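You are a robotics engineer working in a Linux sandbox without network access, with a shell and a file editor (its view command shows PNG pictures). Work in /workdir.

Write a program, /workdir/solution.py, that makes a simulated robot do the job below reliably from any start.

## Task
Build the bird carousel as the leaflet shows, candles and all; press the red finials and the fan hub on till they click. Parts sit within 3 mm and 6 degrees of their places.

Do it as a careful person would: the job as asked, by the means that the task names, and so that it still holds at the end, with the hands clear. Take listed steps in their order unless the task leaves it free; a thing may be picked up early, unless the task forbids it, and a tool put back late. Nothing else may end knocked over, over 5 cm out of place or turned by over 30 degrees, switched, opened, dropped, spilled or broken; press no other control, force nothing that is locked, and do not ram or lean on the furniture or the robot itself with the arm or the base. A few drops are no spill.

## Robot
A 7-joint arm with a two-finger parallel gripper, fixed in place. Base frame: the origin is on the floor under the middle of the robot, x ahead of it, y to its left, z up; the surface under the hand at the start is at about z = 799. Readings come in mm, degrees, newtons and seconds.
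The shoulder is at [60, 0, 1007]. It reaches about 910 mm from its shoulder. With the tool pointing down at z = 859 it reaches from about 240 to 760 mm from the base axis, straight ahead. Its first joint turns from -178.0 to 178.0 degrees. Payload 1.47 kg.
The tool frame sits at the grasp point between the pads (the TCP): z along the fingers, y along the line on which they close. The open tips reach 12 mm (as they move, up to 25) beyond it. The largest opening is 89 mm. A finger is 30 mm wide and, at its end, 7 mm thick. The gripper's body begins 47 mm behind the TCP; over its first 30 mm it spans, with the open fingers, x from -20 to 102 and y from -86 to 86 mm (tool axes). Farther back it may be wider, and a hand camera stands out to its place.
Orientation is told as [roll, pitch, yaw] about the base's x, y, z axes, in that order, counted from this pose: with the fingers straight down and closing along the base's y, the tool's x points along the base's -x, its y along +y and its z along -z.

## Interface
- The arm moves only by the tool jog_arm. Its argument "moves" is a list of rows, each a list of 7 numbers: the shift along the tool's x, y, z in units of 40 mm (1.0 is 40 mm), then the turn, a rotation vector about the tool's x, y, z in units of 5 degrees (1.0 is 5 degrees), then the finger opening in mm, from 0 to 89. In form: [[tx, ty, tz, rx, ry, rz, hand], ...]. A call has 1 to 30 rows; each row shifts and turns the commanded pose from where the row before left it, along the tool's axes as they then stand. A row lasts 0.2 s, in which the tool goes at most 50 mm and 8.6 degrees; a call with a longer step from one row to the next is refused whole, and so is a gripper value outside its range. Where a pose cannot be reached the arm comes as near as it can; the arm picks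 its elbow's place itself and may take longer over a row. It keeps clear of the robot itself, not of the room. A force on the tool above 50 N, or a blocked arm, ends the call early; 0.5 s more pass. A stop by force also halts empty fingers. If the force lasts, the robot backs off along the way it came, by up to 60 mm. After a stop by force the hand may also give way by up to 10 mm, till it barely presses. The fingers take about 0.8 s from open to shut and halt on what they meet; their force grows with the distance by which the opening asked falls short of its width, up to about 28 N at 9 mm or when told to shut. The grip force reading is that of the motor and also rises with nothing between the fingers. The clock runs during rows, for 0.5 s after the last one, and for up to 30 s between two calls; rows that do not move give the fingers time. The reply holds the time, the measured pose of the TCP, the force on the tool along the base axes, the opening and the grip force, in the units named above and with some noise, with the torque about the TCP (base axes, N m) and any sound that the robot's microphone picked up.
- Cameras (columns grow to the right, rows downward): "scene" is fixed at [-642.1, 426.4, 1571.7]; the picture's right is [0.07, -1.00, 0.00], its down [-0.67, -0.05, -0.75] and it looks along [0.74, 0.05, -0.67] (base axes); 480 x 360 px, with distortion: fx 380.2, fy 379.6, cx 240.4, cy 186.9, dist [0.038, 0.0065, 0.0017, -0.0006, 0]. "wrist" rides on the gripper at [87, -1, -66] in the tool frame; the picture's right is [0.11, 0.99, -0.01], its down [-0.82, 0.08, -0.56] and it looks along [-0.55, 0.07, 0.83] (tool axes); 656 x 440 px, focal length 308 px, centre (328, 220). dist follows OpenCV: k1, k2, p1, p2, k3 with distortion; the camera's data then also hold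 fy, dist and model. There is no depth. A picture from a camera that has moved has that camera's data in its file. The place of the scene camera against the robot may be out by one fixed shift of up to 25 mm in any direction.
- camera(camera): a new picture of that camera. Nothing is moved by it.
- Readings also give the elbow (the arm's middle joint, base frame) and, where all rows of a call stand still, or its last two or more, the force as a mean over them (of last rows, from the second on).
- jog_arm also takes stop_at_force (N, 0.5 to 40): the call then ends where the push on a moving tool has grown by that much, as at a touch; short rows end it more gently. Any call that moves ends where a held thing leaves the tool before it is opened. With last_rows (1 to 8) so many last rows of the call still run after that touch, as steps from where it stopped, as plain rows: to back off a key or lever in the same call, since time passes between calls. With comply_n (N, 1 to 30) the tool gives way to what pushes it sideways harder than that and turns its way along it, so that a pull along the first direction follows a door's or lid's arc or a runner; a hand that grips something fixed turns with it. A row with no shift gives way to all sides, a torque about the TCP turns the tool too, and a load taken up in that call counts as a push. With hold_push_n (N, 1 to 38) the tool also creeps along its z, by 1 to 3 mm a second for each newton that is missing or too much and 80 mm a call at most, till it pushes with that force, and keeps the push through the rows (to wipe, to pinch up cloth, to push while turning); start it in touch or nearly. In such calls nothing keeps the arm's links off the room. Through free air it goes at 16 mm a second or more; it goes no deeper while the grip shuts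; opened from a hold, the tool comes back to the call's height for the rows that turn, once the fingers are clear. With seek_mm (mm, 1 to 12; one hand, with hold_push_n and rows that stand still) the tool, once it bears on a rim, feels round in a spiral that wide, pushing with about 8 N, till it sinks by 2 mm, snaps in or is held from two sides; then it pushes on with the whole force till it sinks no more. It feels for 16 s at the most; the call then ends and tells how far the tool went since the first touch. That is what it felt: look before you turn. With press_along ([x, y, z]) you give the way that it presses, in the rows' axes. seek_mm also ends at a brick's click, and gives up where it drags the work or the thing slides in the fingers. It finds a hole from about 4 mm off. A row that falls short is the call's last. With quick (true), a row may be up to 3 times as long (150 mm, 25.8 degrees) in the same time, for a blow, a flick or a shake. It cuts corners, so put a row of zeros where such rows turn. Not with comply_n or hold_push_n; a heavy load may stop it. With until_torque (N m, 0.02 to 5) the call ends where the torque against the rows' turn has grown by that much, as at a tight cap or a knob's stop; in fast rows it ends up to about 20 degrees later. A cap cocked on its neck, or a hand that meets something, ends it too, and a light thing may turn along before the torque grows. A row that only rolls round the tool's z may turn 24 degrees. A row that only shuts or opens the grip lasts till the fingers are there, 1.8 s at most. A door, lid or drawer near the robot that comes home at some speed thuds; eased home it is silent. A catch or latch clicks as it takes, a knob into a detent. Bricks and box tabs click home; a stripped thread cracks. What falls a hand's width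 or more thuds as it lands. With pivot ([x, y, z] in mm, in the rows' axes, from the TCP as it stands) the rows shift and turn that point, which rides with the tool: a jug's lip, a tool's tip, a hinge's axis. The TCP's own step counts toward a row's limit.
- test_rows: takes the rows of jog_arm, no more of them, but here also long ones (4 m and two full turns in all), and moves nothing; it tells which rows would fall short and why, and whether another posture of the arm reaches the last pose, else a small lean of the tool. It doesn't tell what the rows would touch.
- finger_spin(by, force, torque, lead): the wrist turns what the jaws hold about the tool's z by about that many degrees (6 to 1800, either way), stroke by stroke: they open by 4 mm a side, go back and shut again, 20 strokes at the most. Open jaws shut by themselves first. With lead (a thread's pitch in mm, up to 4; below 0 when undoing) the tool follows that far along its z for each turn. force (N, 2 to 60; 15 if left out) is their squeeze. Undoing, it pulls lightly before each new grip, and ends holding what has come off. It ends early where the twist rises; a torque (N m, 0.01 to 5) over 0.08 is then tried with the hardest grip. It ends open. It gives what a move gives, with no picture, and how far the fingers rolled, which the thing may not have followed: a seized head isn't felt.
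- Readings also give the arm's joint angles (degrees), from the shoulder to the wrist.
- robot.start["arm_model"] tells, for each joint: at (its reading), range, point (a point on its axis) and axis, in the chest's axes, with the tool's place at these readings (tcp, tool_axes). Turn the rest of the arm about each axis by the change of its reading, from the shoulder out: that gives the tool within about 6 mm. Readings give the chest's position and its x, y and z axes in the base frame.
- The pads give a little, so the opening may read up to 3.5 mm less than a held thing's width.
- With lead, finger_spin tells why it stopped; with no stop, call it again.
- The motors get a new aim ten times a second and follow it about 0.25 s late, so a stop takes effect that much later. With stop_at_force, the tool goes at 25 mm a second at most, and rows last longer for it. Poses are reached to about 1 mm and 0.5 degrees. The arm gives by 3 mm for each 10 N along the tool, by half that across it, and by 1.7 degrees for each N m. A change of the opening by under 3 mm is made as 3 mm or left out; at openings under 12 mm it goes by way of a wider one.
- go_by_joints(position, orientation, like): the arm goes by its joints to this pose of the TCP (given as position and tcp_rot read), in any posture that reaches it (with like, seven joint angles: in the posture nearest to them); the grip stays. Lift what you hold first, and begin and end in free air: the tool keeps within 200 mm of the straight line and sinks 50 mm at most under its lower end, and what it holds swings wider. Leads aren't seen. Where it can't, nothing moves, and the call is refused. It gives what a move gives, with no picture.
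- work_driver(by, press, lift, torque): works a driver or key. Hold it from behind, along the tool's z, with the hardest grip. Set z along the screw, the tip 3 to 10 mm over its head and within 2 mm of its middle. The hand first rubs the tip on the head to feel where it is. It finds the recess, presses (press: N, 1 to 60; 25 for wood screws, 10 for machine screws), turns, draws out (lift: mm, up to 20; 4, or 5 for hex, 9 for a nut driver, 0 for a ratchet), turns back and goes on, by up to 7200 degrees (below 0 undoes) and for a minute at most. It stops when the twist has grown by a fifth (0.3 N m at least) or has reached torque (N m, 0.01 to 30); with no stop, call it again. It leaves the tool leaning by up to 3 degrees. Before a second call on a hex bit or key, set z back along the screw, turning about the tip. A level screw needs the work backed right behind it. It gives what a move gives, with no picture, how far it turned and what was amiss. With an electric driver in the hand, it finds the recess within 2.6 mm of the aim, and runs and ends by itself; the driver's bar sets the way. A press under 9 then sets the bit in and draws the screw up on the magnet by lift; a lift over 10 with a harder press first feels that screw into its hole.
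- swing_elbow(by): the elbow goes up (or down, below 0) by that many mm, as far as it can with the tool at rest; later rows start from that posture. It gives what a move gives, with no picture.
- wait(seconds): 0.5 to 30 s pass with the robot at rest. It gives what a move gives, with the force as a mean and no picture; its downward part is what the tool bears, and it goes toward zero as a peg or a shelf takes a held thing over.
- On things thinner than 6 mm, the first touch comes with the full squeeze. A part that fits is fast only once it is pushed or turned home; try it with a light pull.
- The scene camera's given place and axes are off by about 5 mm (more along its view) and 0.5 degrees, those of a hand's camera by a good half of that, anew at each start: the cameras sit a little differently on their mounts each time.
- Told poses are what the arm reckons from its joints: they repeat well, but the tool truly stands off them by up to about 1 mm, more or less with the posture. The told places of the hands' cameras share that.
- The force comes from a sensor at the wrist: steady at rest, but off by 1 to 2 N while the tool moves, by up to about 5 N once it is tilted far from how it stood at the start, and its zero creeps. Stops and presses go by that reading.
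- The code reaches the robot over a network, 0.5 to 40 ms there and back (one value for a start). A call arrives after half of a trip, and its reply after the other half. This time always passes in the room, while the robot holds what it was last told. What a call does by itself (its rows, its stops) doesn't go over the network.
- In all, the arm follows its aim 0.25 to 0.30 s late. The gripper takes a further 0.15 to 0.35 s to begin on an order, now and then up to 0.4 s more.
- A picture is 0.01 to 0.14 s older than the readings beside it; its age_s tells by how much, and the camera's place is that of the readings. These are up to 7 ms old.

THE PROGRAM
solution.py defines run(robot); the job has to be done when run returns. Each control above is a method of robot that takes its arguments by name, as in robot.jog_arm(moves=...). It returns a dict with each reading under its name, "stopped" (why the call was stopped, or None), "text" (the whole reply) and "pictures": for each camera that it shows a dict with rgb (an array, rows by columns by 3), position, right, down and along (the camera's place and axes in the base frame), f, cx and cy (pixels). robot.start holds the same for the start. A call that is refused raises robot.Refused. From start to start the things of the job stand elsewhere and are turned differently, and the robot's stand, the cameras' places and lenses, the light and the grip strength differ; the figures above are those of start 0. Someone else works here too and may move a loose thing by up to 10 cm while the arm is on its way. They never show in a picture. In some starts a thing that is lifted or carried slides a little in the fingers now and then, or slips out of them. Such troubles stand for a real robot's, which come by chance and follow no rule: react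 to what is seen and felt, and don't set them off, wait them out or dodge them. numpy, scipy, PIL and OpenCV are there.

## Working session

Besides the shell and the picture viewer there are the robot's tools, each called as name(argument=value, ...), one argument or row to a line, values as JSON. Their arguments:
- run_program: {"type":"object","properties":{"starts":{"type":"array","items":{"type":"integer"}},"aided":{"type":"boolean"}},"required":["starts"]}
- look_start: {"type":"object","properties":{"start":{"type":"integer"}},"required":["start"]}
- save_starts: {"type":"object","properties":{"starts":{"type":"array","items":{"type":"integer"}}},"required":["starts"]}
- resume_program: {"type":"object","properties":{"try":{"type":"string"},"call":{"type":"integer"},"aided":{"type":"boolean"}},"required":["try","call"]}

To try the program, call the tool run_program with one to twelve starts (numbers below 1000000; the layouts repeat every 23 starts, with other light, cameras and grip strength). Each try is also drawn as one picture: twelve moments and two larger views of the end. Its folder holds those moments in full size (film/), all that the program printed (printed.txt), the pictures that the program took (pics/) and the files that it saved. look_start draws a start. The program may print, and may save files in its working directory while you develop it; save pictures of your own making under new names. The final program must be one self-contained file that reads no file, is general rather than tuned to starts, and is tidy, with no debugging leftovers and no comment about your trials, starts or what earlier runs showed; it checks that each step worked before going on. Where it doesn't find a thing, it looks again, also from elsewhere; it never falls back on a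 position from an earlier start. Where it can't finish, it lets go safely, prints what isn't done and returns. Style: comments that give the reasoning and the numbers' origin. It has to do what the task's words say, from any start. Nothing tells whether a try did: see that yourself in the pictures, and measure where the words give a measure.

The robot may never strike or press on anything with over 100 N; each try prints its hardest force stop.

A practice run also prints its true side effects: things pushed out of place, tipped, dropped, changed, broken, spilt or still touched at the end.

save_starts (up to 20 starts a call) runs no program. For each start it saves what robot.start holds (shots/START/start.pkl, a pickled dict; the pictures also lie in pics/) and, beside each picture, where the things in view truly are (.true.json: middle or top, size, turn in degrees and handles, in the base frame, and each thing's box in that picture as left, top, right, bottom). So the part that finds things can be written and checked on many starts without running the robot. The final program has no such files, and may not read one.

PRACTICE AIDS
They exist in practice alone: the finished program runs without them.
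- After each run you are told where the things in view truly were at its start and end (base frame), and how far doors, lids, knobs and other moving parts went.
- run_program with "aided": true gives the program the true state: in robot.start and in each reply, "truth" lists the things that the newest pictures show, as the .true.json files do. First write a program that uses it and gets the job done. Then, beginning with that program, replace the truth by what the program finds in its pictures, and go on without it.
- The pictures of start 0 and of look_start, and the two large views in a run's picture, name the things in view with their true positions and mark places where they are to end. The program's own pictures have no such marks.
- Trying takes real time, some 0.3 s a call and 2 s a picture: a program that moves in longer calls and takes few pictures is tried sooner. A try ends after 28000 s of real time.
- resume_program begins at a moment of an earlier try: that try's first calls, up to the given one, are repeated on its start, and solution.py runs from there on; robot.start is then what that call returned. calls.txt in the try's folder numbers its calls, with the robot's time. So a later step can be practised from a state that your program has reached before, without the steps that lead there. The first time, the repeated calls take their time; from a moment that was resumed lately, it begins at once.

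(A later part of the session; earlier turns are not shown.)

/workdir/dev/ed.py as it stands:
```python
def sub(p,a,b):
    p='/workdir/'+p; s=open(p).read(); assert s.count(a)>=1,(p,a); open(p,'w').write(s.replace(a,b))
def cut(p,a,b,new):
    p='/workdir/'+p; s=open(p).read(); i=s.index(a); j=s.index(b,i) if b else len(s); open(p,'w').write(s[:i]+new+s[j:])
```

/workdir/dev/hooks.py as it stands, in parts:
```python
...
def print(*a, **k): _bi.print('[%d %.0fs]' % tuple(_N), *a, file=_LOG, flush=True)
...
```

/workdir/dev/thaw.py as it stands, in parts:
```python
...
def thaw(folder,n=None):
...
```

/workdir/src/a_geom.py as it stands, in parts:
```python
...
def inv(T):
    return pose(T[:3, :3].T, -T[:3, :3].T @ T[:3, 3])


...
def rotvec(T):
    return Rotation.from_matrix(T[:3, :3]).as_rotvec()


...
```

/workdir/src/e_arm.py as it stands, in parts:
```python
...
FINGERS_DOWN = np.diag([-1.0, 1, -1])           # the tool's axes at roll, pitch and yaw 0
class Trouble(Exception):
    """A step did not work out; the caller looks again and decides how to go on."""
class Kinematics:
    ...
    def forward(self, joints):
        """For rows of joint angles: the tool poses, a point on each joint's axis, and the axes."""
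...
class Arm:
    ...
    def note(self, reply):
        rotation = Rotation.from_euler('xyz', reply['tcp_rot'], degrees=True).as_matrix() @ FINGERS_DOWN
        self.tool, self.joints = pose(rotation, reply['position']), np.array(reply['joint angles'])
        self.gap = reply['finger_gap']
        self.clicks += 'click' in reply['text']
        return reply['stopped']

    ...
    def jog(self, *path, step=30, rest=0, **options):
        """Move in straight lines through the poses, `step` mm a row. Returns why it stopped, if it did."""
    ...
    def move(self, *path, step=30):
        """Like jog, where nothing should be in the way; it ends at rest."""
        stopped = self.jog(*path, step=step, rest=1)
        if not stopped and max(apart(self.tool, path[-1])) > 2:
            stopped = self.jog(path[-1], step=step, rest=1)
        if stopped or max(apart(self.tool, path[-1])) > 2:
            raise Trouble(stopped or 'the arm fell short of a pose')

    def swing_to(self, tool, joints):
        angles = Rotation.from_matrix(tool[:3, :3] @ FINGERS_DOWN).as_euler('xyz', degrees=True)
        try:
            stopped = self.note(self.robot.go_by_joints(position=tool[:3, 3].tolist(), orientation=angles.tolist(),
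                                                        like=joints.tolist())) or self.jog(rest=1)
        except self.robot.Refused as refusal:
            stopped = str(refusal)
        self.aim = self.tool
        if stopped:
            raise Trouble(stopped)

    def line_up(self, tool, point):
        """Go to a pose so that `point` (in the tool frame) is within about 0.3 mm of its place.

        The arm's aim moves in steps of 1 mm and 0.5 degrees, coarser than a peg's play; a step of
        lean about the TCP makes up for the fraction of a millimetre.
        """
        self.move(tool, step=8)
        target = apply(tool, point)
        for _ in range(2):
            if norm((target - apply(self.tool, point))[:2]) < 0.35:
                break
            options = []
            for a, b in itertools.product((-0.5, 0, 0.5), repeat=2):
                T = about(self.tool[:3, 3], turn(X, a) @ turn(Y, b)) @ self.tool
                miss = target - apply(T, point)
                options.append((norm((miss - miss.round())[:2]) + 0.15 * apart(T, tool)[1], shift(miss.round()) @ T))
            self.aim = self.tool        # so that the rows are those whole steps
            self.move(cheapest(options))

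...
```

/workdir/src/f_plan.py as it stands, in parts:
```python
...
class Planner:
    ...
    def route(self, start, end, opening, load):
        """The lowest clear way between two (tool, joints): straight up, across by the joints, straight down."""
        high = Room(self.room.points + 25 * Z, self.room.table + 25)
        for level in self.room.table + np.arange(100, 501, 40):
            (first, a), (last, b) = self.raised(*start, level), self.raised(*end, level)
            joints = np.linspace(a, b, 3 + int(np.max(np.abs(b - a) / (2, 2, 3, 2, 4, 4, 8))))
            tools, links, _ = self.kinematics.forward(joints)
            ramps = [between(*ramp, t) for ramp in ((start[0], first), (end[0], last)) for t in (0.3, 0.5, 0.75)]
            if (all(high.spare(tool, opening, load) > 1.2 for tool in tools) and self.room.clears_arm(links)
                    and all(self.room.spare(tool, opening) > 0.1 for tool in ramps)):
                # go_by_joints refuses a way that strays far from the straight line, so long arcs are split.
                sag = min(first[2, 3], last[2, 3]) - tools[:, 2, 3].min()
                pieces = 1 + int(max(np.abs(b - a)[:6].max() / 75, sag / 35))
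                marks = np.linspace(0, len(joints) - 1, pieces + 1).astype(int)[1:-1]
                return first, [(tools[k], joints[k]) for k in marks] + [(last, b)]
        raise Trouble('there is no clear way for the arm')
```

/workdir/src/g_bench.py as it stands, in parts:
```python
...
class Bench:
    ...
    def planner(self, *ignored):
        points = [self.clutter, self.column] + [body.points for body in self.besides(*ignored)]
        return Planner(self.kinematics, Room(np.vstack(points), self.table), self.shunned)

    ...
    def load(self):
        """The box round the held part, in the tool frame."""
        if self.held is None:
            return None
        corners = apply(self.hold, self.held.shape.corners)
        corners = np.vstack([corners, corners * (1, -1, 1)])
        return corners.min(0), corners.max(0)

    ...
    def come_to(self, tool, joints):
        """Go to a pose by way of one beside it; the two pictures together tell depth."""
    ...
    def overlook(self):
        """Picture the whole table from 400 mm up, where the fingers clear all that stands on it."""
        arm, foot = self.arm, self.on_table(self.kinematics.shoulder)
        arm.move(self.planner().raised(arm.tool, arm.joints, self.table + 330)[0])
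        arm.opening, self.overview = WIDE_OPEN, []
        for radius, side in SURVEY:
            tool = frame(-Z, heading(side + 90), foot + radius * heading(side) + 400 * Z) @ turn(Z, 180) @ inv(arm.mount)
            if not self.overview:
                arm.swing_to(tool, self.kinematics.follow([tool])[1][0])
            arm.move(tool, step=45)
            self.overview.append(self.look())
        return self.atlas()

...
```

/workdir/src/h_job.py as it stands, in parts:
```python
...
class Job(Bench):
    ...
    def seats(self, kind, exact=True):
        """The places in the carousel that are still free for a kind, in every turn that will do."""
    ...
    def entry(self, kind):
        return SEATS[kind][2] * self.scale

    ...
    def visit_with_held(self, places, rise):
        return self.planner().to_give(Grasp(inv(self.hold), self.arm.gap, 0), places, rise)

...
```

```bash
cd /workdir && cat dev/hooks.py dev/x_run.py dev/mk.sh dev/build.sh dev/lg.sh dev/ed.py dev/thaw.py dev/t_plan.py dev/ims.py; ls runs; tail -30 runs/016*/log.txt | cut -c1-400
```

```text
# ======================= DEV HOOKS =======================
import pickle as _pk, time as _time, traceback as _tb, builtins as _bi
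np.set_printoptions(suppress=True, precision=2, linewidth=200)
cv2.setNumThreads(1)
_LOG = open('log.txt', 'w'); _T0 = _time.time(); _N = [0, 0.0]
def print(*a, **k): _bi.print('[%d %.0fs]' % tuple(_N), *a, file=_LOG, flush=True)
def _p(T): return '%s z%s yaw %.1f' % (T[:3, 3], T[:3, 2].round(3), bearing(T[:3, 0]))
class _Robot:
    def __init__(s, r): s.r = r; s.start = r.start; s.Refused = r.Refused; s.calls = []; s.truth = None
    def __getattr__(s, name):
        def f(**k):
            _N[0] += 1
            try: d = getattr(s.r, name)(**k)
            except s.r.Refused as e: print('REFUSED', name, e); raise
            _N[1] = d.get('time', _N[1]); s.truth = d.get('truth', s.truth)
            s.calls.append((_N[0], name, k, {x: y for x, y in d.items() if x != 'pictures'}))
            extra = [l for l in d.get('text', '').split('\n') if l and l.split(':')[0] not in ('time', 'position', 'tcp_rot', 'ft_force', 'mean force', 'torque', 'finger_gap', 'finger_force', 'joint angles', 'elbow', 'chest position', 'chest axes', "joints allow a turn about the tool's z of") and 'changed by as much' not in l]
            if extra and name != 'camera': print('   TEXT', name, ' | '.join(extra)[:300])
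            return d
        return f
def _state(b): return dict(scale=b.scale, err=b.mount_error, table=b.table, edge=b.edge, clutter=b.clutter, mount=b.arm.mount, bodies=[(x.kind, x.pose, x in b.built) for x in b.bodies])
_cal = calibrate
def calibrate(*a):
    r = _cal(*a); print('calibrate', len(a[2]), _p(r[0]), 'scale %.4f' % r[1], r[2][:3, 3], np.degrees(rotvec(r[2])), 'match %.2f' % r[3]); return r
def _bgr(lab): return np.clip(cv2.cvtColor(lab.astype(np.float32), cv2.COLOR_Lab2BGR) * 255, 0, 255).astype(np.uint8)
def _overlay(view, body, others, text, size=300):
    uv = view.project(apply(body.pose, view.contour(body, others)[0])); U = uv
    if len(uv) < 2: uv = np.array([[0, 0], [656, 440.]])
    c = (uv.min(0) + uv.max(0)) / 2; h = np.ptp(uv, axis=0).max() / 2 + 25; k = size / 2 / h
    M = -np.array([[k, 0, size / 2 - k * c[0]], [0, k, size / 2 - k * c[1]]]); M[:, 2] += size
    im = cv2.warpAffine(_bgr(view.lab), M, (size, size), flags=cv2.INTER_CUBIC)
    for p in U @ M[:, :2].T + M[:, 2]: cv2.circle(im, tuple(int(round(a * 16)) for a in p), 8, (0, 255, 0), -1, cv2.LINE_AA, 4)
    cv2.putText(im, text, (3, 14), 0, 0.45, (0, 0, 0), 3); cv2.putText(im, text, (3, 14), 0, 0.45, (255, 255, 255), 1)
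    return im
import sys as _sys
_fit = fit; _IMS = []
def fit(body, views, others, *a, **k):
    T, m = _fit(body, views, others, *a, **k)
    who = _sys._getframe(1).f_code.co_name
    if who != 'search':
        D = T @ inv(body.pose); d = apply(D, body.middle) - body.middle; r = np.degrees(rotvec(D))
        if 'held' in who: d = d @ views[0].tool[:3, :3]; r = r @ views[0].tool[:3, :3]
        print('  ', who, body.kind, 'm %.2f' % m, 'd', d, 'r', r, '->', _p(T))
        for v in views[-2:]: _IMS.append((_N[0], body.kind, cv2.imencode('.jpg', _overlay(v, body.moved(T), others, '%d %s %s %.2f' % (_N[0], who, body.kind, m)))[1]))
    return T, m
_plan = Planner.plan
def _plan2(s, *a):
    t = _time.process_time(); r = _plan(s, *a)
    if r: print('PLAN %.1fs' % (_time.process_time() - t), 'seat' if r.give.place.seat else 'ASIDE', 'grasp', _p(r.grasp.pose), 'w %.1f costs %.1f %.1f %.1f' % (r.grasp.width, r.grasp.cost, r.take.cost, r.give.cost), 'lean %.0f %.0f' % (angle(r.take.stops[0][:3, 2], -Z), angle(r.give.stops[0][:3, 2], -Z)), 'open %.0f' % (r.take.opening - r.grasp.width), r.take.joints[0].round(), r.give.joints[0].round())
    else: print('PLAN none %.1fs' % (_time.process_time() - t))
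    return r
Planner.plan = _plan2
_search = search
def search(kind, *a):
    t = _time.process_time(); r = _search(kind, *a)
    print('search', kind, 'r%d' % a[3].radius, '%.1fs' % (_time.process_time() - t), ['%.2f %s t%.0f' % (s, b.middle.round(), angle(b.pose[:3, 2], Z)) for s, b in r]); return r
def _freeze(b):
    ix = {id(x): i for i, x in enumerate(b.bodies)}
    d = {k: v for k, v in b.__dict__.items() if k not in ('arm', 'kinematics', 'shapes', 'bodies', 'built', 'base', 'held', 'overview')}
    return dict(d=d, arm={k: v for k, v in b.arm.__dict__.items() if k != 'robot'}, kin=b.kinematics.__dict__, n=list(_N),
                bodies=[(x.kind, x.pose, ix.get(id(x.parent))) for x in b.bodies], built=[ix[id(x)] for x in b.built], held=ix.get(id(b.held)))
_View_init = View.__init__
def _vi(s, *a): _View_init(s, *a); s._args = a[:3]
View.__init__ = _vi
_saved = [None]
def _snap(b):
    print('SNAP'); _pk.dump(_freeze(b), open('snap%d.pkl' % _N[0], 'wb'))
    if _saved[0] is not b.overview: _saved[0] = b.overview; _pk.dump([v._args for v in b.overview], open('overview%d.pkl' % _N[0], 'wb'))
def _thaw(folder, n, r):
    import glob
    f = _pk.load(open('%s/snap%d.pkl' % (folder, n), 'rb'))
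    b = Job.__new__(Job); b.__dict__.update(f['d']); b.arm = Arm.__new__(Arm); b.arm.__dict__.update(f['arm']); b.arm.robot = r
    b.kinematics = Kinematics.__new__(Kinematics); b.kinematics.__dict__.update(f['kin']); _N[:] = f['n']
    b.shapes = {k: Shape(v, b.scale) for k, v in SOLIDS.items()}; b.bodies = [Body(k, b.shapes[k], T) for k, T, _ in f['bodies']]
    for x, (_, _, p) in zip(b.bodies, f['bodies']): x.parent = None if p is None else b.bodies[p]
    b.built = [b.bodies[i] for i in f['built']]; b.base = b.built[0]; b.held = None if f['held'] is None else b.bodies[f['held']]
    ov = max(k for k in (int(g.split('overview')[-1][:-4]) for g in glob.glob(folder + '/overview*.pkl')) if k <= n)
    b.overview = [View(*a, b.mount_error) for a in _pk.load(open('%s/overview%d.pkl' % (folder, ov), 'rb'))]
    return b
def run(robot):
    r=_Robot(robot); b=_thaw(*RESUME,r) if RESUME else Job(r)
    try: b.build(_snap)
    except Exception: print(_tb.format_exc())
    print('real',_time.time()-_T0,'cpu',_time.process_time())
    _pk.dump(r.calls,open('calls.pkl','wb')); _pk.dump(_IMS,open('ims.pkl','wb')); _snap(b)
#!/bin/bash
# mk.sh [try call]  -> dev build, optionally resuming from a snapshot
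cd /workdir; if [ -n "$1" ]; then echo "RESUME=('/workdir/runs/$1',$2)"; else echo RESUME=None; fi > tmp/res.py
dev/build.sh dev/hooks.py tmp/res.py dev/x_run.py
#!/bin/bash
# usage: build.sh [extra dev files...]   (none = final)
cd /workdir; cat src/*.py "$@" > solution.py; python3 -m py_compile solution.py; wc -l solution.py
#!/bin/bash
# lg.sh run from to : condensed log
awk -F'[][ ]' -v a=${2:-0} -v b=${3:-99999} '!/^\[/ || ($2>=a && $2<=b)' /workdir/runs/$1/log.txt | sed 's/  */ /g; s/\[ /[/g' | cut -c1-${W:-170}
def sub(p,a,b):
    p='/workdir/'+p; s=open(p).read(); assert s.count(a)>=1,(p,a); open(p,'w').write(s.replace(a,b))
def cut(p,a,b,new):
    p='/workdir/'+p; s=open(p).read(); i=s.index(a); j=s.index(b,i) if b else len(s); open(p,'w').write(s[:i]+new+s[j:])
exec(open('/workdir/dev/common.py').read())
cv2.setNumThreads(1)
def thaw(folder,n=None):
    folder='/workdir/runs/'+folder
    ns=sorted(int(g.split('snap')[-1][:-4]) for g in glob.glob(folder+'/snap*.pkl'))
    n=ns[0] if n is None else ns[-1] if n<0 else n
    f = pickle.load(open('%s/snap%d.pkl' % (folder, n), 'rb'))
    b = Job.__new__(Job); b.__dict__.update(f['d']); b.arm = Arm.__new__(Arm); b.arm.__dict__.update(f['arm'])
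    b.kinematics = Kinematics.__new__(Kinematics); b.kinematics.__dict__.update(f['kin'])
    b.shapes = {k: Shape(v, b.scale) for k, v in SOLIDS.items()}; b.bodies = [Body(k, b.shapes[k], T) for k, T, _ in f['bodies']]
    for x, (_, _, p) in zip(b.bodies, f['bodies']): x.parent = None if p is None else b.bodies[p]
    b.built = [b.bodies[i] for i in f['built']]; b.base = b.built[0]; b.held = None if f['held'] is None else b.bodies[f['held']]
    ov = max(k for k in (int(g.split('overview')[-1][:-4]) for g in glob.glob(folder + '/overview*.pkl')) if k <= n)
    b.overview = [View(*a, b.mount_error) for a in pickle.load(open('%s/overview%d.pkl' % (folder, ov), 'rb'))]
    return b
def plan_view(b,mid=None,radius=420,k=2,text=''):
    mid=np.array([350,300,0.]) if mid is None else mid
    c=Chart(b.overview,b.on_table(mid)+12*Z,radius); im=cv2.resize(bgr(c.lab),None,fx=k,fy=k)
    def dots(P,col):
        for p in c.project(P): cv2.circle(im,tuple(int((a+.5)*k) for a in p),0,col,-1)
    dots(b.clutter,(255,0,255))
    for x in b.bodies: dots(apply(x.pose,c.contour(x,None,1.0,False)[0]),(0,255,0))
    return label(im,text)
exec(open('/workdir/dev/common.py').read())
cv2.setNumThreads(1)
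def job_for(s):
    d=pickle.load(open(f'shots/{s}/start.pkl','rb'))
    class R: start=d; camera=lambda s,**k:d
    b=Job(R()); views,th=survey(s); sc,err,L=pickle.load(open(f'tmp/found{s}.pkl','rb'))
    for v in views: v.correct(err)
    b.scale=sc; b.shapes={k:Shape(v,sc) for k,v in SOLIDS.items()}; b.bodies=[Body(a,b.shapes[a],T) for a,T in L]; b.base=b.bodies[0]; b.built=[b.base]; b.table=b.base.pose[2,3]
    b.edge=find_table_edge(views,b.base.pose[:3,3],b.on_table(b.kinematics.shoulder)); b.clutter=find_clutter(views,b.edge,b.bodies); b.overview=views
    return b
if __name__=='__main__':
  kinds=os.environ.get('K','').split(',')
  for s in map(int,sys.argv[1:]):
    b=job_for(s); line=''; t0=time.time()
    for k in PARTS:
        if kinds==[''] or k in kinds: line+=' | '+k[:3]
        for p in sorted(b.all_of(k),key=lambda p:p.pose[2,2]):
            r=None
            if kinds==[''] or k in kinds:
                t=time.time(); r=b.plan(p); t=time.time()-t
                if p.pose[2,2]<.99 and k=='vane': line+=' r%.0f:'%np.degrees(np.arctan2(p.pose[2,1],p.pose[2,2]))
                if r: line+=' %.1f(%.1f;%.0f,%.0f)'%(r.cost,r.grasp.cost,angle(r.take.stops[0][:3,2],-Z),angle(r.give.stops[0][:3,2],-Z))
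                else: line+=' NONE'
                if r and not r.give.place.seat: T=r.give.place.pose; line+='ASIDE[w%.0f r%.0f p%.0f]'%(r.grasp.width/b.scale,np.degrees(np.arctan2(T[2,1],T[2,2])),-np.degrees(np.arcsin(T[2,0])))
                if t>4: line+='<%.0fs>'%t
            par,seat=r.give.place.seat if r and r.give.place.seat else b.seats(k)[0].seat
            p.pose=par.pose@seat; b.built.append(p)
    print(s,'%.0fs'%(time.time()-t0),line,flush=True)
exec(open('/workdir/dev/common.py').read())
# ims.py rundir from to [kind] [cols]
L=pickle.load(open(sys.argv[1]+'/ims.pkl','rb')); a,b=int(sys.argv[2]),int(sys.argv[3]); k=sys.argv[4] if len(sys.argv)>4 else ''
I=[cv2.imdecode(j,1) for n,kind,j in L if a<=n<=b and (not k or kind in k)]
grid(I,min(len(I),6),'/workdir/tmp/m.png')
003_start9
004_start0
005_start0
006_start0
006_start1
006_start2
006_start3
007_start0
007_start2
008_start0
009_start10
009_start11
009_start12
009_start13
009_start14
009_start15
009_start4
009_start5
009_start6
009_start7
009_start8
009_start9
010_start16
010_start17
010_start18
010_start19
010_start20
010_start21
010_start22
011_start1
011_start16
011_start20
011_start7
012_start0
012_start22
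013_start0
014_start0
015_start1
015_start3
016_start3
[342 484s] SNAP
[342 484s] PLAN 2.1s seat grasp [20.07  0.   16.75] z[-1.  0. -0.] yaw 180.0 w 20.0 costs 0.6 0.0 4.8 lean 0 90 open 18 [ 5. 36.  0. 88.  0. 56.  5.] [  11.   44.    0.   83.   52.  128. -142.]
[349 494s]    refit finial m 0.80 d [0.25 0.08 0.02] r [ 0.    0.01 -0.06] -> [657.5   54.1  817.76] z[ 1.   -0.01  0.  ] yaw 65.0
[351 499s] took finial gap 20.5 width 20.0 off [ 0.26  0.35 -0.37]
[353 501s]    refit_held finial m 0.75 d [ 0.02 -0.05 -0.06] r [ 0.   -0.17 -0.01] -> [657.72  53.57 863.12] z[ 1.   -0.01 -0.  ] yaw -150.6
[353 501s]    refit_held finial m 0.78 d [ 0.09  0.   -0.08] r [-0.   -0.85  0.  ] -> [657.8   53.52 863.29] z[ 1.   -0.01 -0.01] yaw -172.8
[355 503s] REFUSED go_by_joints it found no way there; nothing moved
[355 503s] Traceback (most recent call last):
  File "solution.py", line 1776, in run
    try: b.build(_snap)
         ~~~~~~~^^^^^^^
  File "solution.py", line 1690, in build
    if not (plan.give.place.seat and self.give()):
                                     ~~~~~~~~~^^
  File "solution.py", line 1628, in give
    views = self.come_to(visit.stops[2], visit.joints[2])
  File "solution.py", line 1284, in come_to
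    self.travel(*cheapest(options))
    ~~~~~~~~~~~^^^^^^^^^^^^^^^^^^^^
  File "solution.py", line 1255, in travel
    arm.swing_to(*stop)
    ~~~~~~~~~~~~^^^^^^^
  File "solution.py", line 968, in swing_to
    raise Trouble(stopped)
<run_path>.Trouble: it found no way there; nothing moved

[355 503s] real 373.48470067977905 cpu 3.73865734
[355 503s] SNAP
```

```bash
cd /workdir && cat dev/common.py | head -20; cat > tmp/t3.py <<'E'
exec(open('/workdir/dev/thaw.py').read())
C=pickle.load(open('runs/016_start3/calls.pkl','rb'))
for n,name,k,d in C[-5:]:
    print(n,name,{a:(np.round(b,1) if a!='moves' and a!='camera' else '') for a,b in k.items()},d.get('position'),d.get('joint angles'))
b=thaw('016_start3',-1)
print(b.arm.tool,b.arm.joints,b.table)
visit=b.visit_with_held(b.seats('finial'),b.entry('finial')+35)
print(visit.joints.round(), visit.stops[2])
def travel(tool,joints):
    first,stops=b.planner().route((b.arm.tool,b.arm.joints),(tool,joints),20,b.load())
    print(first)
    a=b.arm.joints
    for T,j in stops:
        print(T[:3,3],j.round())
        P=b.kinematics.forward(np.linspace(a,j,9))[0][:,:3,3]; print(P.round()); a=j
    raise SystemExit
b.travel=travel
b.come_to(visit.stops[2],visit.joints[2])
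E
python3 tmp/t3.py; cat runs/016_start3/calls.txt | tail -3 | cut -c1-400
```

```text
import os
os.environ.setdefault('OMP_NUM_THREADS','1'); os.environ.setdefault('OPENBLAS_NUM_THREADS','1')
import sys,json,pickle,glob,time
for _f in sorted(glob.glob('/workdir/src/*.py')): exec(compile(open(_f).read(),_f,'exec'))
np.set_printoptions(suppress=True,precision=2,linewidth=160)
R0=np.diag([-1.,1,-1])
def toolpose(r): return pose(Rotation.from_euler('xyz',r['tcp_rot'],degrees=True).as_matrix()@R0,r['position'])
def grid(ims,cols,out):
    H=max(i.shape[0] for i in ims);W=max(i.shape[1] for i in ims)
    ims=[np.dstack([i]*3) if i.ndim==2 else i for i in ims]
    ims=[np.pad(np.clip(i,0,255).astype(np.uint8),((0,H-i.shape[0]),(0,W-i.shape[1]),(0,0))) for i in ims]
    while len(ims)%cols: ims.append(ims[0]*0)
    cv2.imwrite(out,np.vstack([np.hstack(ims[i:i+cols]) for i in range(0,len(ims),cols)]))
def bgr(lab): return np.clip(cv2.cvtColor(lab.astype(np.float32),cv2.COLOR_Lab2BGR)*255,0,255).astype(np.uint8)
def label(im,t,at=(3,14)):
    cv2.putText(im,t,at,0,0.45,(0,0,0),3); cv2.putText(im,t,at,0,0.45,(255,255,255),1); return im
def overlay(view,bodies,others=(),size=400,text='',pad=12):
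    U=[view.project(apply(b.pose,view.contour(b,[o for o in others if o is not b])[0])) for b in bodies]
    uv=np.vstack(U)
    if len(uv)<2: uv=np.array([[0,0],[656,440.]])
350 jog_arm {'moves': '', 'stop_at_force': np.int64(6)} [674.5, 53.6, 838.2] [4.7, 35.9, 0.5, 88.3, -0.5, 55.9, 5.9]
351 jog_arm {'moves': ''} [674.5, 53.6, 838.2] [4.6, 35.9, 0.5, 88.3, -0.5, 55.8, 5.9]
352 jog_arm {'moves': ''} [674.6, 53.4, 883.2] [4.6, 32.8, 0.5, 85.5, -0.4, 61.7, 5.8]
353 camera {'camera': ''} None None
354 jog_arm {'moves': ''} [674.9, 53.5, 948.5] [4.6, 29.6, 0.5, 79.8, -0.4, 70.2, 5.8]
[[  1.    -0.01   0.01 674.9 ]
 [ -0.01  -1.    -0.    53.5 ]
 [  0.01   0.    -1.   948.5 ]
 [  0.     0.     0.     1.  ]] [ 4.6 29.6  0.5 79.8 -0.4 70.2  5.8] 807.5420094238291
[[  11.   44.    0.   83.   52.  129. -142.]
 [   7.   56.    0.   63.   54.  137. -135.]
 [  11.   40.    0.   83.   55.  131. -137.]] [[  -0.      0.45   -0.89  411.92]
 [  -0.      0.89    0.45  262.  ]
 [   1.      0.      0.   1016.68]
 [   0.      0.      0.      1.  ]]
[[  1.    -0.01   0.01 674.9 ]
 [ -0.01  -1.    -0.    53.5 ]
 [  0.01   0.    -1.   948.5 ]
 [  0.     0.     0.     1.  ]]
[554.63 219.91 921.27] [  9.  43.   0.  69.  32. 102. -59.]
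[[674.  53. 949.]
 [660.  73. 937.]
 [645.  93. 927.]
 [630. 115. 920.]
 [615. 137. 915.]
 [600. 158. 913.]
 [584. 180. 913.]
 [569. 200. 916.]
 [555. 220. 921.]]
[ 465.97  313.02 1016.9 ] [  14.   55.    0.   59.   65.  134. -125.]
[[ 555.  220.  921.]
 [ 541.  238.  928.]
 [ 527.  255.  938.]
 [ 515.  270.  948.]
 [ 503.  283.  961.]
 [ 492.  294.  974.]
 [ 482.  303.  988.]
 [ 474.  309. 1002.]
 [ 466.  313. 1017.]]
352 500.8 s jog_arm
353 500.8 s camera
354 502.6 s jog_arm
```

```bash
cd /workdir && cat > tmp/e.py <<'E'
exec(open('/workdir/dev/ed.py').read())
cut('src/e_arm.py','    def swing_to','    def line_up','''    def swing_to(self, way, joints):
        """Go by the joints to the last pose of `way`; if the robot refuses that, pose by pose along it."""
        angles = Rotation.from_matrix(way[-1][:3, :3] @ FINGERS_DOWN).as_euler('xyz', degrees=True)
        try:
            stopped = self.note(self.robot.go_by_joints(position=way[-1][:3, 3].tolist(), orientation=angles.tolist(),
                                                        like=joints.tolist())) or self.jog(rest=1)
        except self.robot.Refused:
            T = inv(self.tool) @ way[-1]
            print(self.robot.test_rows(moves=[np.r_[T[:3, 3] / 40, np.degrees(rotvec(T)) / 5, self.opening].tolist()])['text'])
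            return self.move(*way)
        self.aim = self.tool
        if stopped:
            raise Trouble(stopped)

''')
sub('src/f_plan.py','''                marks = np.linspace(0, len(joints) - 1, pieces + 1).astype(int)[1:-1]
                return first, [(tools[k], joints[k]) for k in marks] + [(last, b)]''','''                tools[-1] = last
                return first, [(tools[k], joints[k[-1]]) for k in np.array_split(np.arange(1, len(joints)), pieces)]''')
sub('src/g_bench.py','arm.swing_to(tool, self','arm.swing_to([tool], self')
E
python3 tmp/e.py; dev/mk.sh 015_start3 342
```

```text
1782 solution.py
```

resume_program(
  try="015_start3",
  call=342,
  aided=true,
)

```text
start 3: the program ran to its end; ended at 638 s after 102 calls; force stops 2, the hardest at 52 N; side effects: the hand isn't clear of carousel hub; picture: runs/017_start3/film.png
truly, at the start (base frame, mm): carousel turntable middle [521.0, 258.0, 894.0], turned 28.0 degrees; little blue bird middle [391.0, 440.0, 828.0], turned 158.0 degrees; little blue bird middle [582.0, -1.0, 828.0], turned -20.0 degrees; turned pillar middle [601.0, 207.0, 881.0], turned 98.0 degrees; turned pillar middle [636.0, 169.0, 881.0], turned -34.0 degrees; bridge bar middle [424.0, 148.0, 813.0], turned -92.0 degrees; fan vane middle [229.0, 264.0, 814.0], turned -64.0 degrees; fan vane middle [140.0, 536.0, 830.0], turned 130.0 degrees; fan vane middle [200.0, 585.0, 830.0], turned 130.0 degrees; fan vane middle [158.0, 392.0, 830.0], turned -50.0 degrees; fan vane middle [218.0, 441.0, 830.0], turned -51.0 degrees; fan vane middle [278.0, 491.0, 830.0], turned -50.0 degrees; little red candle middle [563.0, 173.0, 842.0], turned 108.0 degrees; little red candle middle [598.0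, 134.0, 842.0], turned 40.0 degrees; little red candle middle [632.0, 96.0, 842.0], turned 134.0 degrees; little red candle middle [671.0, 131.0, 842.0], turned 18.0 degrees
truly, at the end (base frame, mm): carousel turntable middle [345.0, 318.0, 909.0], turned 139.0 degrees; little blue bird middle [325.0, 295.0, 874.0], turned -42.0 degrees; turned pillar middle [291.0, 365.0, 909.0], turned -31.0 degrees; turned pillar middle [397.0, 277.0, 909.0], turned -7.0 degrees; bridge bar middle [343.0, 318.0, 961.0], turned -39.0 degrees; fan vane middle [229.0, 264.0, 814.0], turned -64.0 degrees; fan vane middle [140.0, 536.0, 830.0], turned 130.0 degrees; fan vane middle [200.0, 585.0, 830.0], turned 130.0 degrees; fan vane middle [158.0, 392.0, 830.0], turned -50.0 degrees; fan vane middle [218.0, 441.0, 830.0], turned -51.0 degrees; fan vane middle [278.0, 491.0, 830.0], turned -50.0 degrees; little red candle middle [274.0, 311.0, 858.0], turned -12.0 degrees; little red candle middle [350.0, 390.0, 858.0], turned -2.0 degrees; little red candle middle [340.0, 247.0, 858.0], turned -33.0 degrees; red finial middle [289.0, 362.0, 980.0], turned 176.0 degrees; red finial middle [396.0, 275.0, 980.0], turned -31.0 degrees
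```

```bash
cd /workdir && W=230 dev/lg.sh 017_start3 | grep -v "refit base"
```

```text
[342 484s] SNAP
[342 484s] PLAN 2.0s seat grasp [20.07 0. 16.75] z[-1. 0. -0.] yaw 180.0 w 20.0 costs 0.6 0.0 4.8 lean 0 90 open 18 [5. 36. 0. 88. 0. 56. 5.] [11. 44. 0. 83. 52. 128. -142.]
[349 495s] refit finial m 0.82 d [-0.05 0.07 0.09] r [0. 0.01 -0.09] -> [657.21 54.09 817.83] z[1. -0.01 0. ] yaw 81.8
[351 500s] took finial gap 20.5 width 20.0 off [1.45 0.02 -0.21]
[353 502s] refit_held finial m 0.75 d [0.24 -0.03 0.09] r [-0. 0.04 -0.02] -> [656.83 54.48 862.77] z[1. -0.01 0. ] yaw 51.5
[353 502s] refit_held finial m 0.77 d [0.48 -0.02 -0.06] r [-0. -0.24 -0. ] -> [657.07 54.48 862.99] z[1. -0.01 -0. ] yaw 113.1
[355 504s] REFUSED go_by_joints it found no way there; nothing moved
[356 504s] TEXT test_rows every row is in reach
[356 504s] every row is in reach
[362 515s] refit_held finial m 0.72 d [0.26 -0. 0.09] r [-0. 0.04 0.02] -> [394.31 271.31 999. ] z[-0. -0.01 1. ] yaw 153.1
[362 515s] refit_held finial m 0.74 d [0.46 -0.02 0.04] r [-0. -0.89 0.01] -> [394.54 271.17 999.2 ] z[-0.02 0. 1. ] yaw 153.1
[362 515s] refit bridge m 0.82 d [0.31 -0.15 -0.1 ] r [0.06 0.1 0.07] -> [343.3 316.98 943.02] z[-0. -0. 1.] yaw 138.0
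[362 515s] refit bridge m 0.82 d [-0.04 0.01 -0.04] r [0.01 0.05 -0.02] -> [343.25 317. 942.97] z[-0. -0. 1.] yaw 137.9
[366 521s] lower finial 0 [0. 0.] before [0.62 -0.77 13.18] after [0.22 -0.48 9.38] entry 9.7 True
[368 522s] refit_held finial m 0.73 d [0.26 -0.04 0.07] r [-0. -0. -0.01] -> [394.56 270.25 967.15] z[0. -0.01 1. ] yaw 153.1
[368 522s] refit_held finial m 0.75 d [0.5 -0.04 -0.05] r [-0. -0.68 -0. ] -> [394.81 270.12 967.38] z[-0.01 -0. 1. ] yaw 153.1
[368 522s] refit bridge m 0.82 d [-0.3 0.02 -0.2 ] r [-0.01 0.03 -0.01] -> [342.95 317.01 942.78] z[-0. -0. 1.] yaw 137.9
[370 527s] lower finial 1 [0. 0.] before [-0.1 -0.04 12.94] after [-0.2 0.45 1.75] entry 9.7 True
[371 528s] TEXT jog_arm heard: snap
[371 528s] push 8 True [411.9 261.3 973.5] 0
[372 530s] push 15 True [411.6 261.7 972.3] 0
[372 530s] short 0.012620116529205916
[375 534s] refit bridge m 0.83 d [-0.01 0.45 0.11] r [-0.02 -0.03 0.06] -> [342.94 317.29 942.73] z[-0. -0. 1.] yaw 138.0
[375 534s] refit finial m 0.73 d [-0.44 -0.19 0.17] r [-0.01 -0.01 -0. ] -> [393.63 271.08 954.62] z[-0. -0. 1.] yaw 153.0
[386 544s] refit finial m 0.78 d [0.07 -0.19 0.14] r [0.01 0.04 0. ] -> [393.7 270.89 954.76] z[-0. -0. 1.] yaw 153.0
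[388 548s] press touch [0.11 0.17 -1.99]
[389 551s] push 20 True [396.9 273.2 1004.3] 0
[390 555s] push 30 False [402.1 277.4 1003.4] 0
[391 558s] TEXT jog_arm stops so far: 1, the hardest at 52 N | stopped in row 12: the force on the tool passed its limit at 52 N (the readings are from after the stop); the commanded pose is now the measured one
[391 558s] push 40 True [405.8 280.3 1004.4] 0
[391 558s] press end [12.21 9.37 -1.39]
[392 559s] TEXT jog_arm stops so far: 1, the hardest at 52 N
[393 559s] refit finial m 0.69 d [-0.2 -0.1 0.02] r [0. 0.03 0. ] -> [393.49 270.79 954.79] z[0. -0. 1.] yaw 153.0
[393 559s] SNAP
[393 559s] PLAN 1.4s seat grasp [20.07 0. 16.75] z[-1. 0. -0.] yaw 180.0 w 20.0 costs 0.6 0.0 4.8 lean 0 90 open 18 [-8. 27. 0. 103. 0. 50. -4.] [93. 25. 0. 116. -66. 108. 145.]
[394 563s] TEXT go_by_joints stops so far: 1, the hardest at 52 N
[395 565s] TEXT jog_arm stops so far: 1, the hardest at 52 N
[396 566s] TEXT jog_arm stops so far: 1, the hardest at 52 N
[398 567s] TEXT jog_arm stops so far: 1, the hardest at 52 N
[399 567s] refit finial m 0.83 d [0.2 -0.23 0.01] r [-0. 0.01 0.12] -> [606.31 -79.87 817.67] z[1. -0.07 0. ] yaw 1.0
[400 570s] TEXT jog_arm stops so far: 1, the hardest at 52 N
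[401 572s] TEXT jog_arm stops so far: 1, the hardest at 52 N
[401 572s] took finial gap 20.5 width 20.0 off [-0.01 -0.09 -0.75]
[402 574s] TEXT jog_arm stops so far: 1, the hardest at 52 N
[403 574s] refit_held finial m 0.74 d [-0.07 -0.05 -0.15] r [0. -0.31 0.01] -> [606.18 -79.76 862.67] z[1. -0.06 -0. ] yaw 113.6
[403 574s] refit_held finial m 0.77 d [0.11 -0.01 -0.27] r [-0. -0.93 0.04] -> [606.35 -79.8 862.94] z[1. -0.06 -0.01] yaw 158.9
[404 577s] TEXT jog_arm stops so far: 1, the hardest at 52 N
[405 579s] TEXT go_by_joints stops so far: 1, the hardest at 52 N
[406 580s] TEXT jog_arm stops so far: 1, the hardest at 52 N
[407 582s] TEXT go_by_joints stops so far: 1, the hardest at 52 N
[408 583s] TEXT jog_arm stops so far: 1, the hardest at 52 N
[409 585s] TEXT jog_arm stops so far: 1, the hardest at 52 N
[411 586s] TEXT jog_arm stops so far: 1, the hardest at 52 N
[412 586s] refit_held finial m 0.73 d [-0.05 -0.07 -0.12] r [0. -0.25 0.03] -> [292.56 363.09 999.52] z[-0. -0. 1.] yaw -12.0
[412 586s] refit_held finial m 0.74 d [0.04 -0.06 -0.15] r [-0. -1.06 0.03] -> [292.34 363.13 999.62] z[0.01 -0.01 1. ] yaw -12.0
[412 586s] refit bridge m 0.86 d [-0.24 0.18 -0.15] r [-0.04 -0.06 0.1 ] -> [342.41 317.66 942.48] z[-0. -0. 1.] yaw 138.2
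[412 586s] refit bridge m 0.86 d [0.02 0. -0.03] r [-0.02 -0.03 -0.02] -> [342.44 317.66 942.45] z[-0. -0. 1.] yaw 138.2
[413 588s] TEXT jog_arm stops so far: 1, the hardest at 52 N
[414 589s] TEXT jog_arm stops so far: 1, the hardest at 52 N
[415 590s] TEXT jog_arm stops so far: 1, the hardest at 52 N
[416 593s] TEXT jog_arm stops so far: 1, the hardest at 52 N
[416 593s] lower finial 0 [0. 0.] before [0.12 0.47 12.67] after [-0.04 -0.14 2.1 ] entry 9.7 True
[417 595s] TEXT jog_arm stops so far: 1, the hardest at 52 N
[417 595s] push 8 True [271.3 367.7 973.1] 0
[418 597s] TEXT jog_arm heard: snap | stops so far: 1, the hardest at 52 N
[418 597s] push 15 True [271.2 368.1 969.6] 0
[418 597s] short -1.5073593808468786
[419 599s] TEXT jog_arm stops so far: 1, the hardest at 52 N
[420 601s] TEXT jog_arm stops so far: 1, the hardest at 52 N
[421 601s] refit bridge m 0.86 d [-0.55 -0.5 -0.06] r [-0.05 -0.06 0.32] -> [342.13 317.59 942.2 ] z[-0. -0. 1.] yaw 138.4
[421 601s] refit finial m 0.75 d [0.35 -0.19 0.29] r [-0. 0.03 0. ] -> [290.98 363.04 954.2 ] z[-0. -0. 1.] yaw -11.6
[422 603s] TEXT jog_arm stops so far: 1, the hardest at 52 N
[423 605s] TEXT go_by_joints stops so far: 1, the hardest at 52 N
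[424 606s] TEXT jog_arm stops so far: 1, the hardest at 52 N
[425 607s] TEXT jog_arm stops so far: 1, the hardest at 52 N
[427 608s] TEXT jog_arm stops so far: 1, the hardest at 52 N
[428 608s] refit finial m 0.77 d [-0.79 0.07 0.23] r [-0.04 -0.01 -0. ] -> [290.2 363.11 954.45] z[-0. -0. 1.] yaw -11.7
[429 610s] TEXT jog_arm stops so far: 1, the hardest at 52 N
[430 612s] TEXT jog_arm stops so far: 1, the hardest at 52 N
[430 612s] press touch [0.26 0.22 -1.66]
[431 615s] TEXT jog_arm stops so far: 1, the hardest at 52 N
[431 615s] push 20 True [293.1 365.8 1004.3] 0
[432 619s] TEXT jog_arm stops so far: 1, the hardest at 52 N
[432 619s] push 30 False [296.5 371.6 1003.9] 0
[433 622s] TEXT jog_arm stops so far: 2, the hardest at 52 N | stopped in row 12: the force on the tool passed its limit at 52 N (the readings are from after the stop); the commanded pose is now the measured one
[433 622s] push 40 True [299.5 375.6 1004.4] 0
[433 622s] press end [8.66 12.62 -0.96]
[434 623s] TEXT jog_arm stops so far: 2, the hardest at 52 N
[435 623s] refit finial m 0.68 d [-0.91 0.11 -0.35] r [0. -0.03 -0. ] -> [289.31 363.22 954.57] z[-0.01 -0. 0.97] yaw -12.6
[435 623s] SNAP
[435 623s] PLAN 0.3s seat grasp [0. 0. 26.3] z[0. 0. -1.] yaw 180.0 w 51.6 costs 0.0 0.1 0.0 lean 0 0 open 18 [11. 14. 0. 123. -0. 43. 125.] [48. -10. 0. 121. 0. 68. 84.]
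[436 626s] TEXT go_by_joints stops so far: 2, the hardest at 52 N
[437 629s] TEXT jog_arm stops so far: 2, the hardest at 52 N
[438 630s] TEXT jog_arm stops so far: 2, the hardest at 52 N
[440 631s] TEXT jog_arm stops so far: 2, the hardest at 52 N
[441 631s] refit hub m 0.47 d [-0.3 0.15 -0.1 ] r [0.13 -0.01 0.11] -> [536.82 94.13 807.36] z[0. 0. 1.] yaw 51.3
[442 635s] TEXT jog_arm stops so far: 2, the hardest at 52 N
[443 636s] TEXT jog_arm stops so far: 2, the hardest at 52 N
[443 636s] took hub gap 41.4 width 51.6 off [0.3 0.27 1.05]
[444 638s] TEXT jog_arm stops so far: 2, the hardest at 52 N
[444 638s] Traceback (most recent call last):
 File "solution.py", line 1779, in run
 try: b.build(_snap)
 ~~~~~~~^^^^^^^
 File "solution.py", line 1692, in build
 self.take(part, plan)
 ~~~~~~~~~^^^^^^^^^^^^
 File "solution.py", line 1553, in take
 raise Trouble(f'the fingers did not close on a {part.kind} as they should')
<run_path>.Trouble: the fingers did not close on a hub as they should

[444 638s] real 209.48159790039062 cpu 9.325622077
[444 638s] SNAP
```

View /workdir/runs/017_start3/film.png

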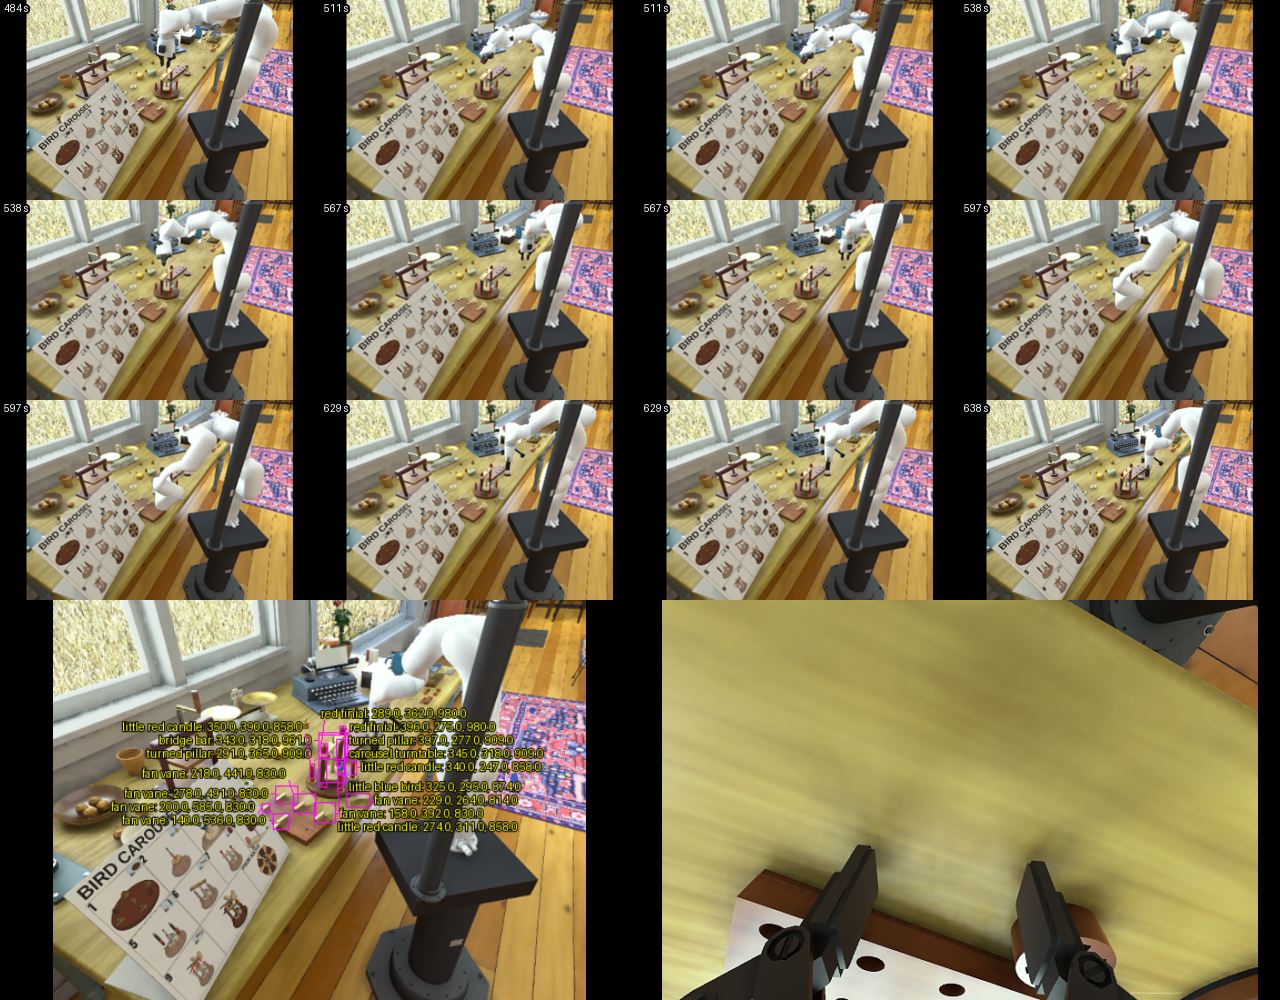

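```bash
cd /workdir && ls runs/017_start3/pics | tail -8; python3 dev/ims.py runs/017_start3 440 445; cat dev/mont.py | head -20; python3 - <<'E'
import pickle
C=pickle.load(open('/workdir/runs/017_start3/calls.pkl','rb'))
for n,name,k,d in C[-10:]:
    print(n,name,[ (t['name'],t.get('middle')) for t in d.get('truth',[]) if 'hub' in t['name']] if isinstance(d.get('truth'),list) else type(d.get('truth')))
E
```

```text
474_wrist.json
474_wrist.png
481_wrist.json
481_wrist.png
486_wrist.json
486_wrist.png
488_wrist.json
488_wrist.png
import sys,cv2,numpy as np,argparse
ap=argparse.ArgumentParser(); ap.add_argument('files',nargs='+'); ap.add_argument('-c',type=int,default=2); ap.add_argument('-s',type=float,default=1); ap.add_argument('-o',default='tmp/m.png'); ap.add_argument('-r',action='store_true'); ap.add_argument('--crop',default=None)
a=ap.parse_args()
ims=[]
for f in a.files:
    im=cv2.imread(f)
    if a.crop:
        x0,y0,x1,y1=map(int,a.crop.split(',')); im=im[y0:y1,x0:x1]
    if a.r: im=im[::-1,::-1]
    im=cv2.resize(np.ascontiguousarray(im),None,fx=a.s,fy=a.s,interpolation=cv2.INTER_CUBIC if a.s>1 else cv2.INTER_AREA)
    t=f.replace('runs/','').replace('/pics','').replace('.png','')
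    cv2.putText(im,t,(3,12),0,0.4,(0,0,0),3); cv2.putText(im,t,(3,12),0,0.4,(255,255,255),1)
    ims.append(im)
H=max(i.shape[0] for i in ims);W=max(i.shape[1] for i in ims)
ims=[np.pad(i,((0,H-i.shape[0]),(0,W-i.shape[1]),(0,0))) for i in ims]
while len(ims)%a.c: ims.append(ims[0]*0)
cv2.imwrite(a.o,np.vstack([np.hstack(ims[i:i+a.c]) for i in range(0,len(ims),a.c)]))
435 camera []
436 go_by_joints []
437 jog_arm []
438 jog_arm []
439 camera []
440 jog_arm []
441 camera []
442 jog_arm []
443 jog_arm []
444 jog_arm []
```

View /workdir/tmp/m.png

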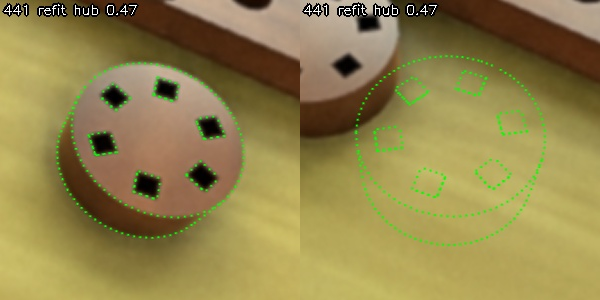

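```bash
cd /workdir && python3 - <<'E'
import pickle,glob,re,collections,numpy as np
C=pickle.load(open('/workdir/runs/017_start3/calls.pkl','rb'))
for n,name,k,d in C:
    if 369<=n<=373 or 387<=n<=392 or 415<=n<=419: print(n,name,len(k.get('moves',[])),k.get('stop_at_force'),d.get('position'),d.get('tcp_rot'),d.get('ft_force'),d.get('mean force'),str(d.get('stopped'))[:90])
print([d for n,name,k,d in C if n==371][0].keys())
print([d for n,name,k,d in C if n==390][0]['text'])
cnt=collections.Counter()
for f in glob.glob('runs/*/calls.pkl'):
    for c in pickle.load(open(f,'rb')):
        for l in c[-1].get('text','').split('\n'):
            cnt[re.sub(r'-?[\d.]+','#',l)[:200]]+=1
for l,c in cnt.most_common():
    if c<300: print(c,l)
E
grep -h -i "short" runs/*/printed.txt runs/*/log.txt | grep -v "] short" | head -5 | cut -c1-400
```

```text
369 jog_arm 2 None [412.1, 261.5, 985.2] [137.0, 89.5, 110.0] [1.1, 0.0, -1.0] None None
370 jog_arm 12 7 [411.9, 261.8, 974.0] [117.9, 89.2, 90.6] [1.0, 0.0, 0.1] None stopped in row 12: the force on the tool changed by as much as was asked; the commanded po
371 jog_arm 9 8 [411.9, 261.3, 973.5] [122.5, 89.2, 95.2] [1.3, -0.5, -1.5] None stopped in row 5: the force on the tool changed by as much as was asked; the commanded pos
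372 jog_arm 11 15 [411.6, 261.7, 972.3] [110.4, 89.2, 83.4] [0.7, 0.2, -0.9] None stopped in row 7: the force on the tool changed by as much as was asked; the commanded pos
373 jog_arm 3 None [412.6, 261.2, 972.5] [119.6, 89.7, 92.6] [0.8, -0.1, -1.0] [0.9, 0.0, -1.05] None
387 jog_arm 3 None [393.4, 271.0, 1017.7] [0.2, 0.0, -27.3] [0.7, -0.1, -0.5] None None
388 jog_arm 11 3 [393.7, 271.1, 1003.8] [0.3, 0.0, -27.3] [0.6, -0.3, 1.6] None None
389 jog_arm 13 20 [396.9, 273.2, 1004.3] [1.2, -0.5, -27.3] [0.4, -0.2, 1.2] None stopped in row 12: the force on the tool changed by as much as was asked; the commanded po
390 jog_arm 16 30 [402.1, 277.4, 1003.4] [2.9, -1.2, -27.3] [0.6, 0.2, 30.5] None None
391 jog_arm 19 40 [405.8, 280.3, 1004.4] [4.4, -1.8, -27.4] [0.6, -0.1, 2.9] None stopped in row 12: the force on the tool passed its limit at 52 N (the readings are from a
392 jog_arm 3 None [393.8, 270.2, 1049.2] [0.2, -0.1, -26.8] [0.5, -0.1, -0.5] None None
415 jog_arm 2 None [271.1, 368.0, 983.8] [-30.9, 89.7, 137.4] [0.5, 0.0, -0.7] None None
416 jog_arm 12 7 [271.0, 367.4, 973.3] [-25.3, 89.5, 142.9] [0.8, -0.2, 0.8] None stopped in row 12: the force on the tool changed by as much as was asked; the commanded po
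417 jog_arm 9 8 [271.3, 367.7, 973.1] [-82.1, 89.6, 86.1] [0.5, 0.2, 0.5] None stopped in row 5: the force on the tool changed by as much as was asked; the commanded pos
418 jog_arm 11 15 [271.2, 368.1, 969.6] [-62.1, 89.6, 105.9] [0.8, -0.1, 0.2] None stopped in row 9: the force on the tool changed by as much as was asked; the commanded pos
419 jog_arm 3 None [270.9, 366.9, 969.6] [37.6, 89.8, -154.4] [0.7, 0.1, -0.7] [0.82, 0.22, -0.47] None
dict_keys(['stopped', 'text', 'time', 'position', 'tcp_rot', 'ft_force', 'torque', 'finger_gap', 'finger_force', 'joint angles', 'elbow', "joints allow a turn about the tool's z of", 'chest position', 'chest axes', 'heard', 'stopped in row 5', 'truth'])
time: 554.7
position: [402.1, 277.4, 1003.4]
tcp_rot: [2.9, -1.2, -27.3]
ft_force: [0.6, 0.2, 30.5]
torque: [0.01, 0.07, 0.0]
finger_gap: 0.0
finger_force: 22.4
joint angles: [36.8, -9.2, 2.1, 121.6, 0.4, 64.4, -114.0]
elbow: [63.1, 5.1, 1305.1]
joints allow a turn about the tool's z of: [290.0, -60.0]
chest position: [-0.7, -0.3, 1006.9]
chest axes: [[1.0, 0.0, 0.0004], [0.0, 1.0, 0.0003], [-0.0004, -0.0003, 1.0]]
139 mean force: [#, #, #]
60 stopped in row #: the force on the tool changed by as much as was asked; the commanded pose now lies on the row's line, as far along as the tool got
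42 stops so far: #, the hardest at # N
2 heard: snap
2 stopped in row #: the force on the tool passed its limit at # N (the readings are from after the stop); the commanded pose is now the measured one
1 stopped in row #: the held thing left the tool; the commanded pose is now the measured one
1 every row is in reach
{'stopped': None, 'text': 'would fall short: row 1 (row 1: the arm is stretched; short by 637.0 mm and 0.0 degrees; no clear posture reaches the last pose from here)', 'would fall short': 'row 1 (row 1: the arm is stretched; short by 637.0 mm and 0.0 degrees; no clear posture reaches the last pose from here)', 'truth': [{'name': 'carousel turntable', 'centre': [662.0, 262.0, 869.0], 'size': [78.0,
    raise Trouble(stopped or 'the arm fell short of a pose')
```

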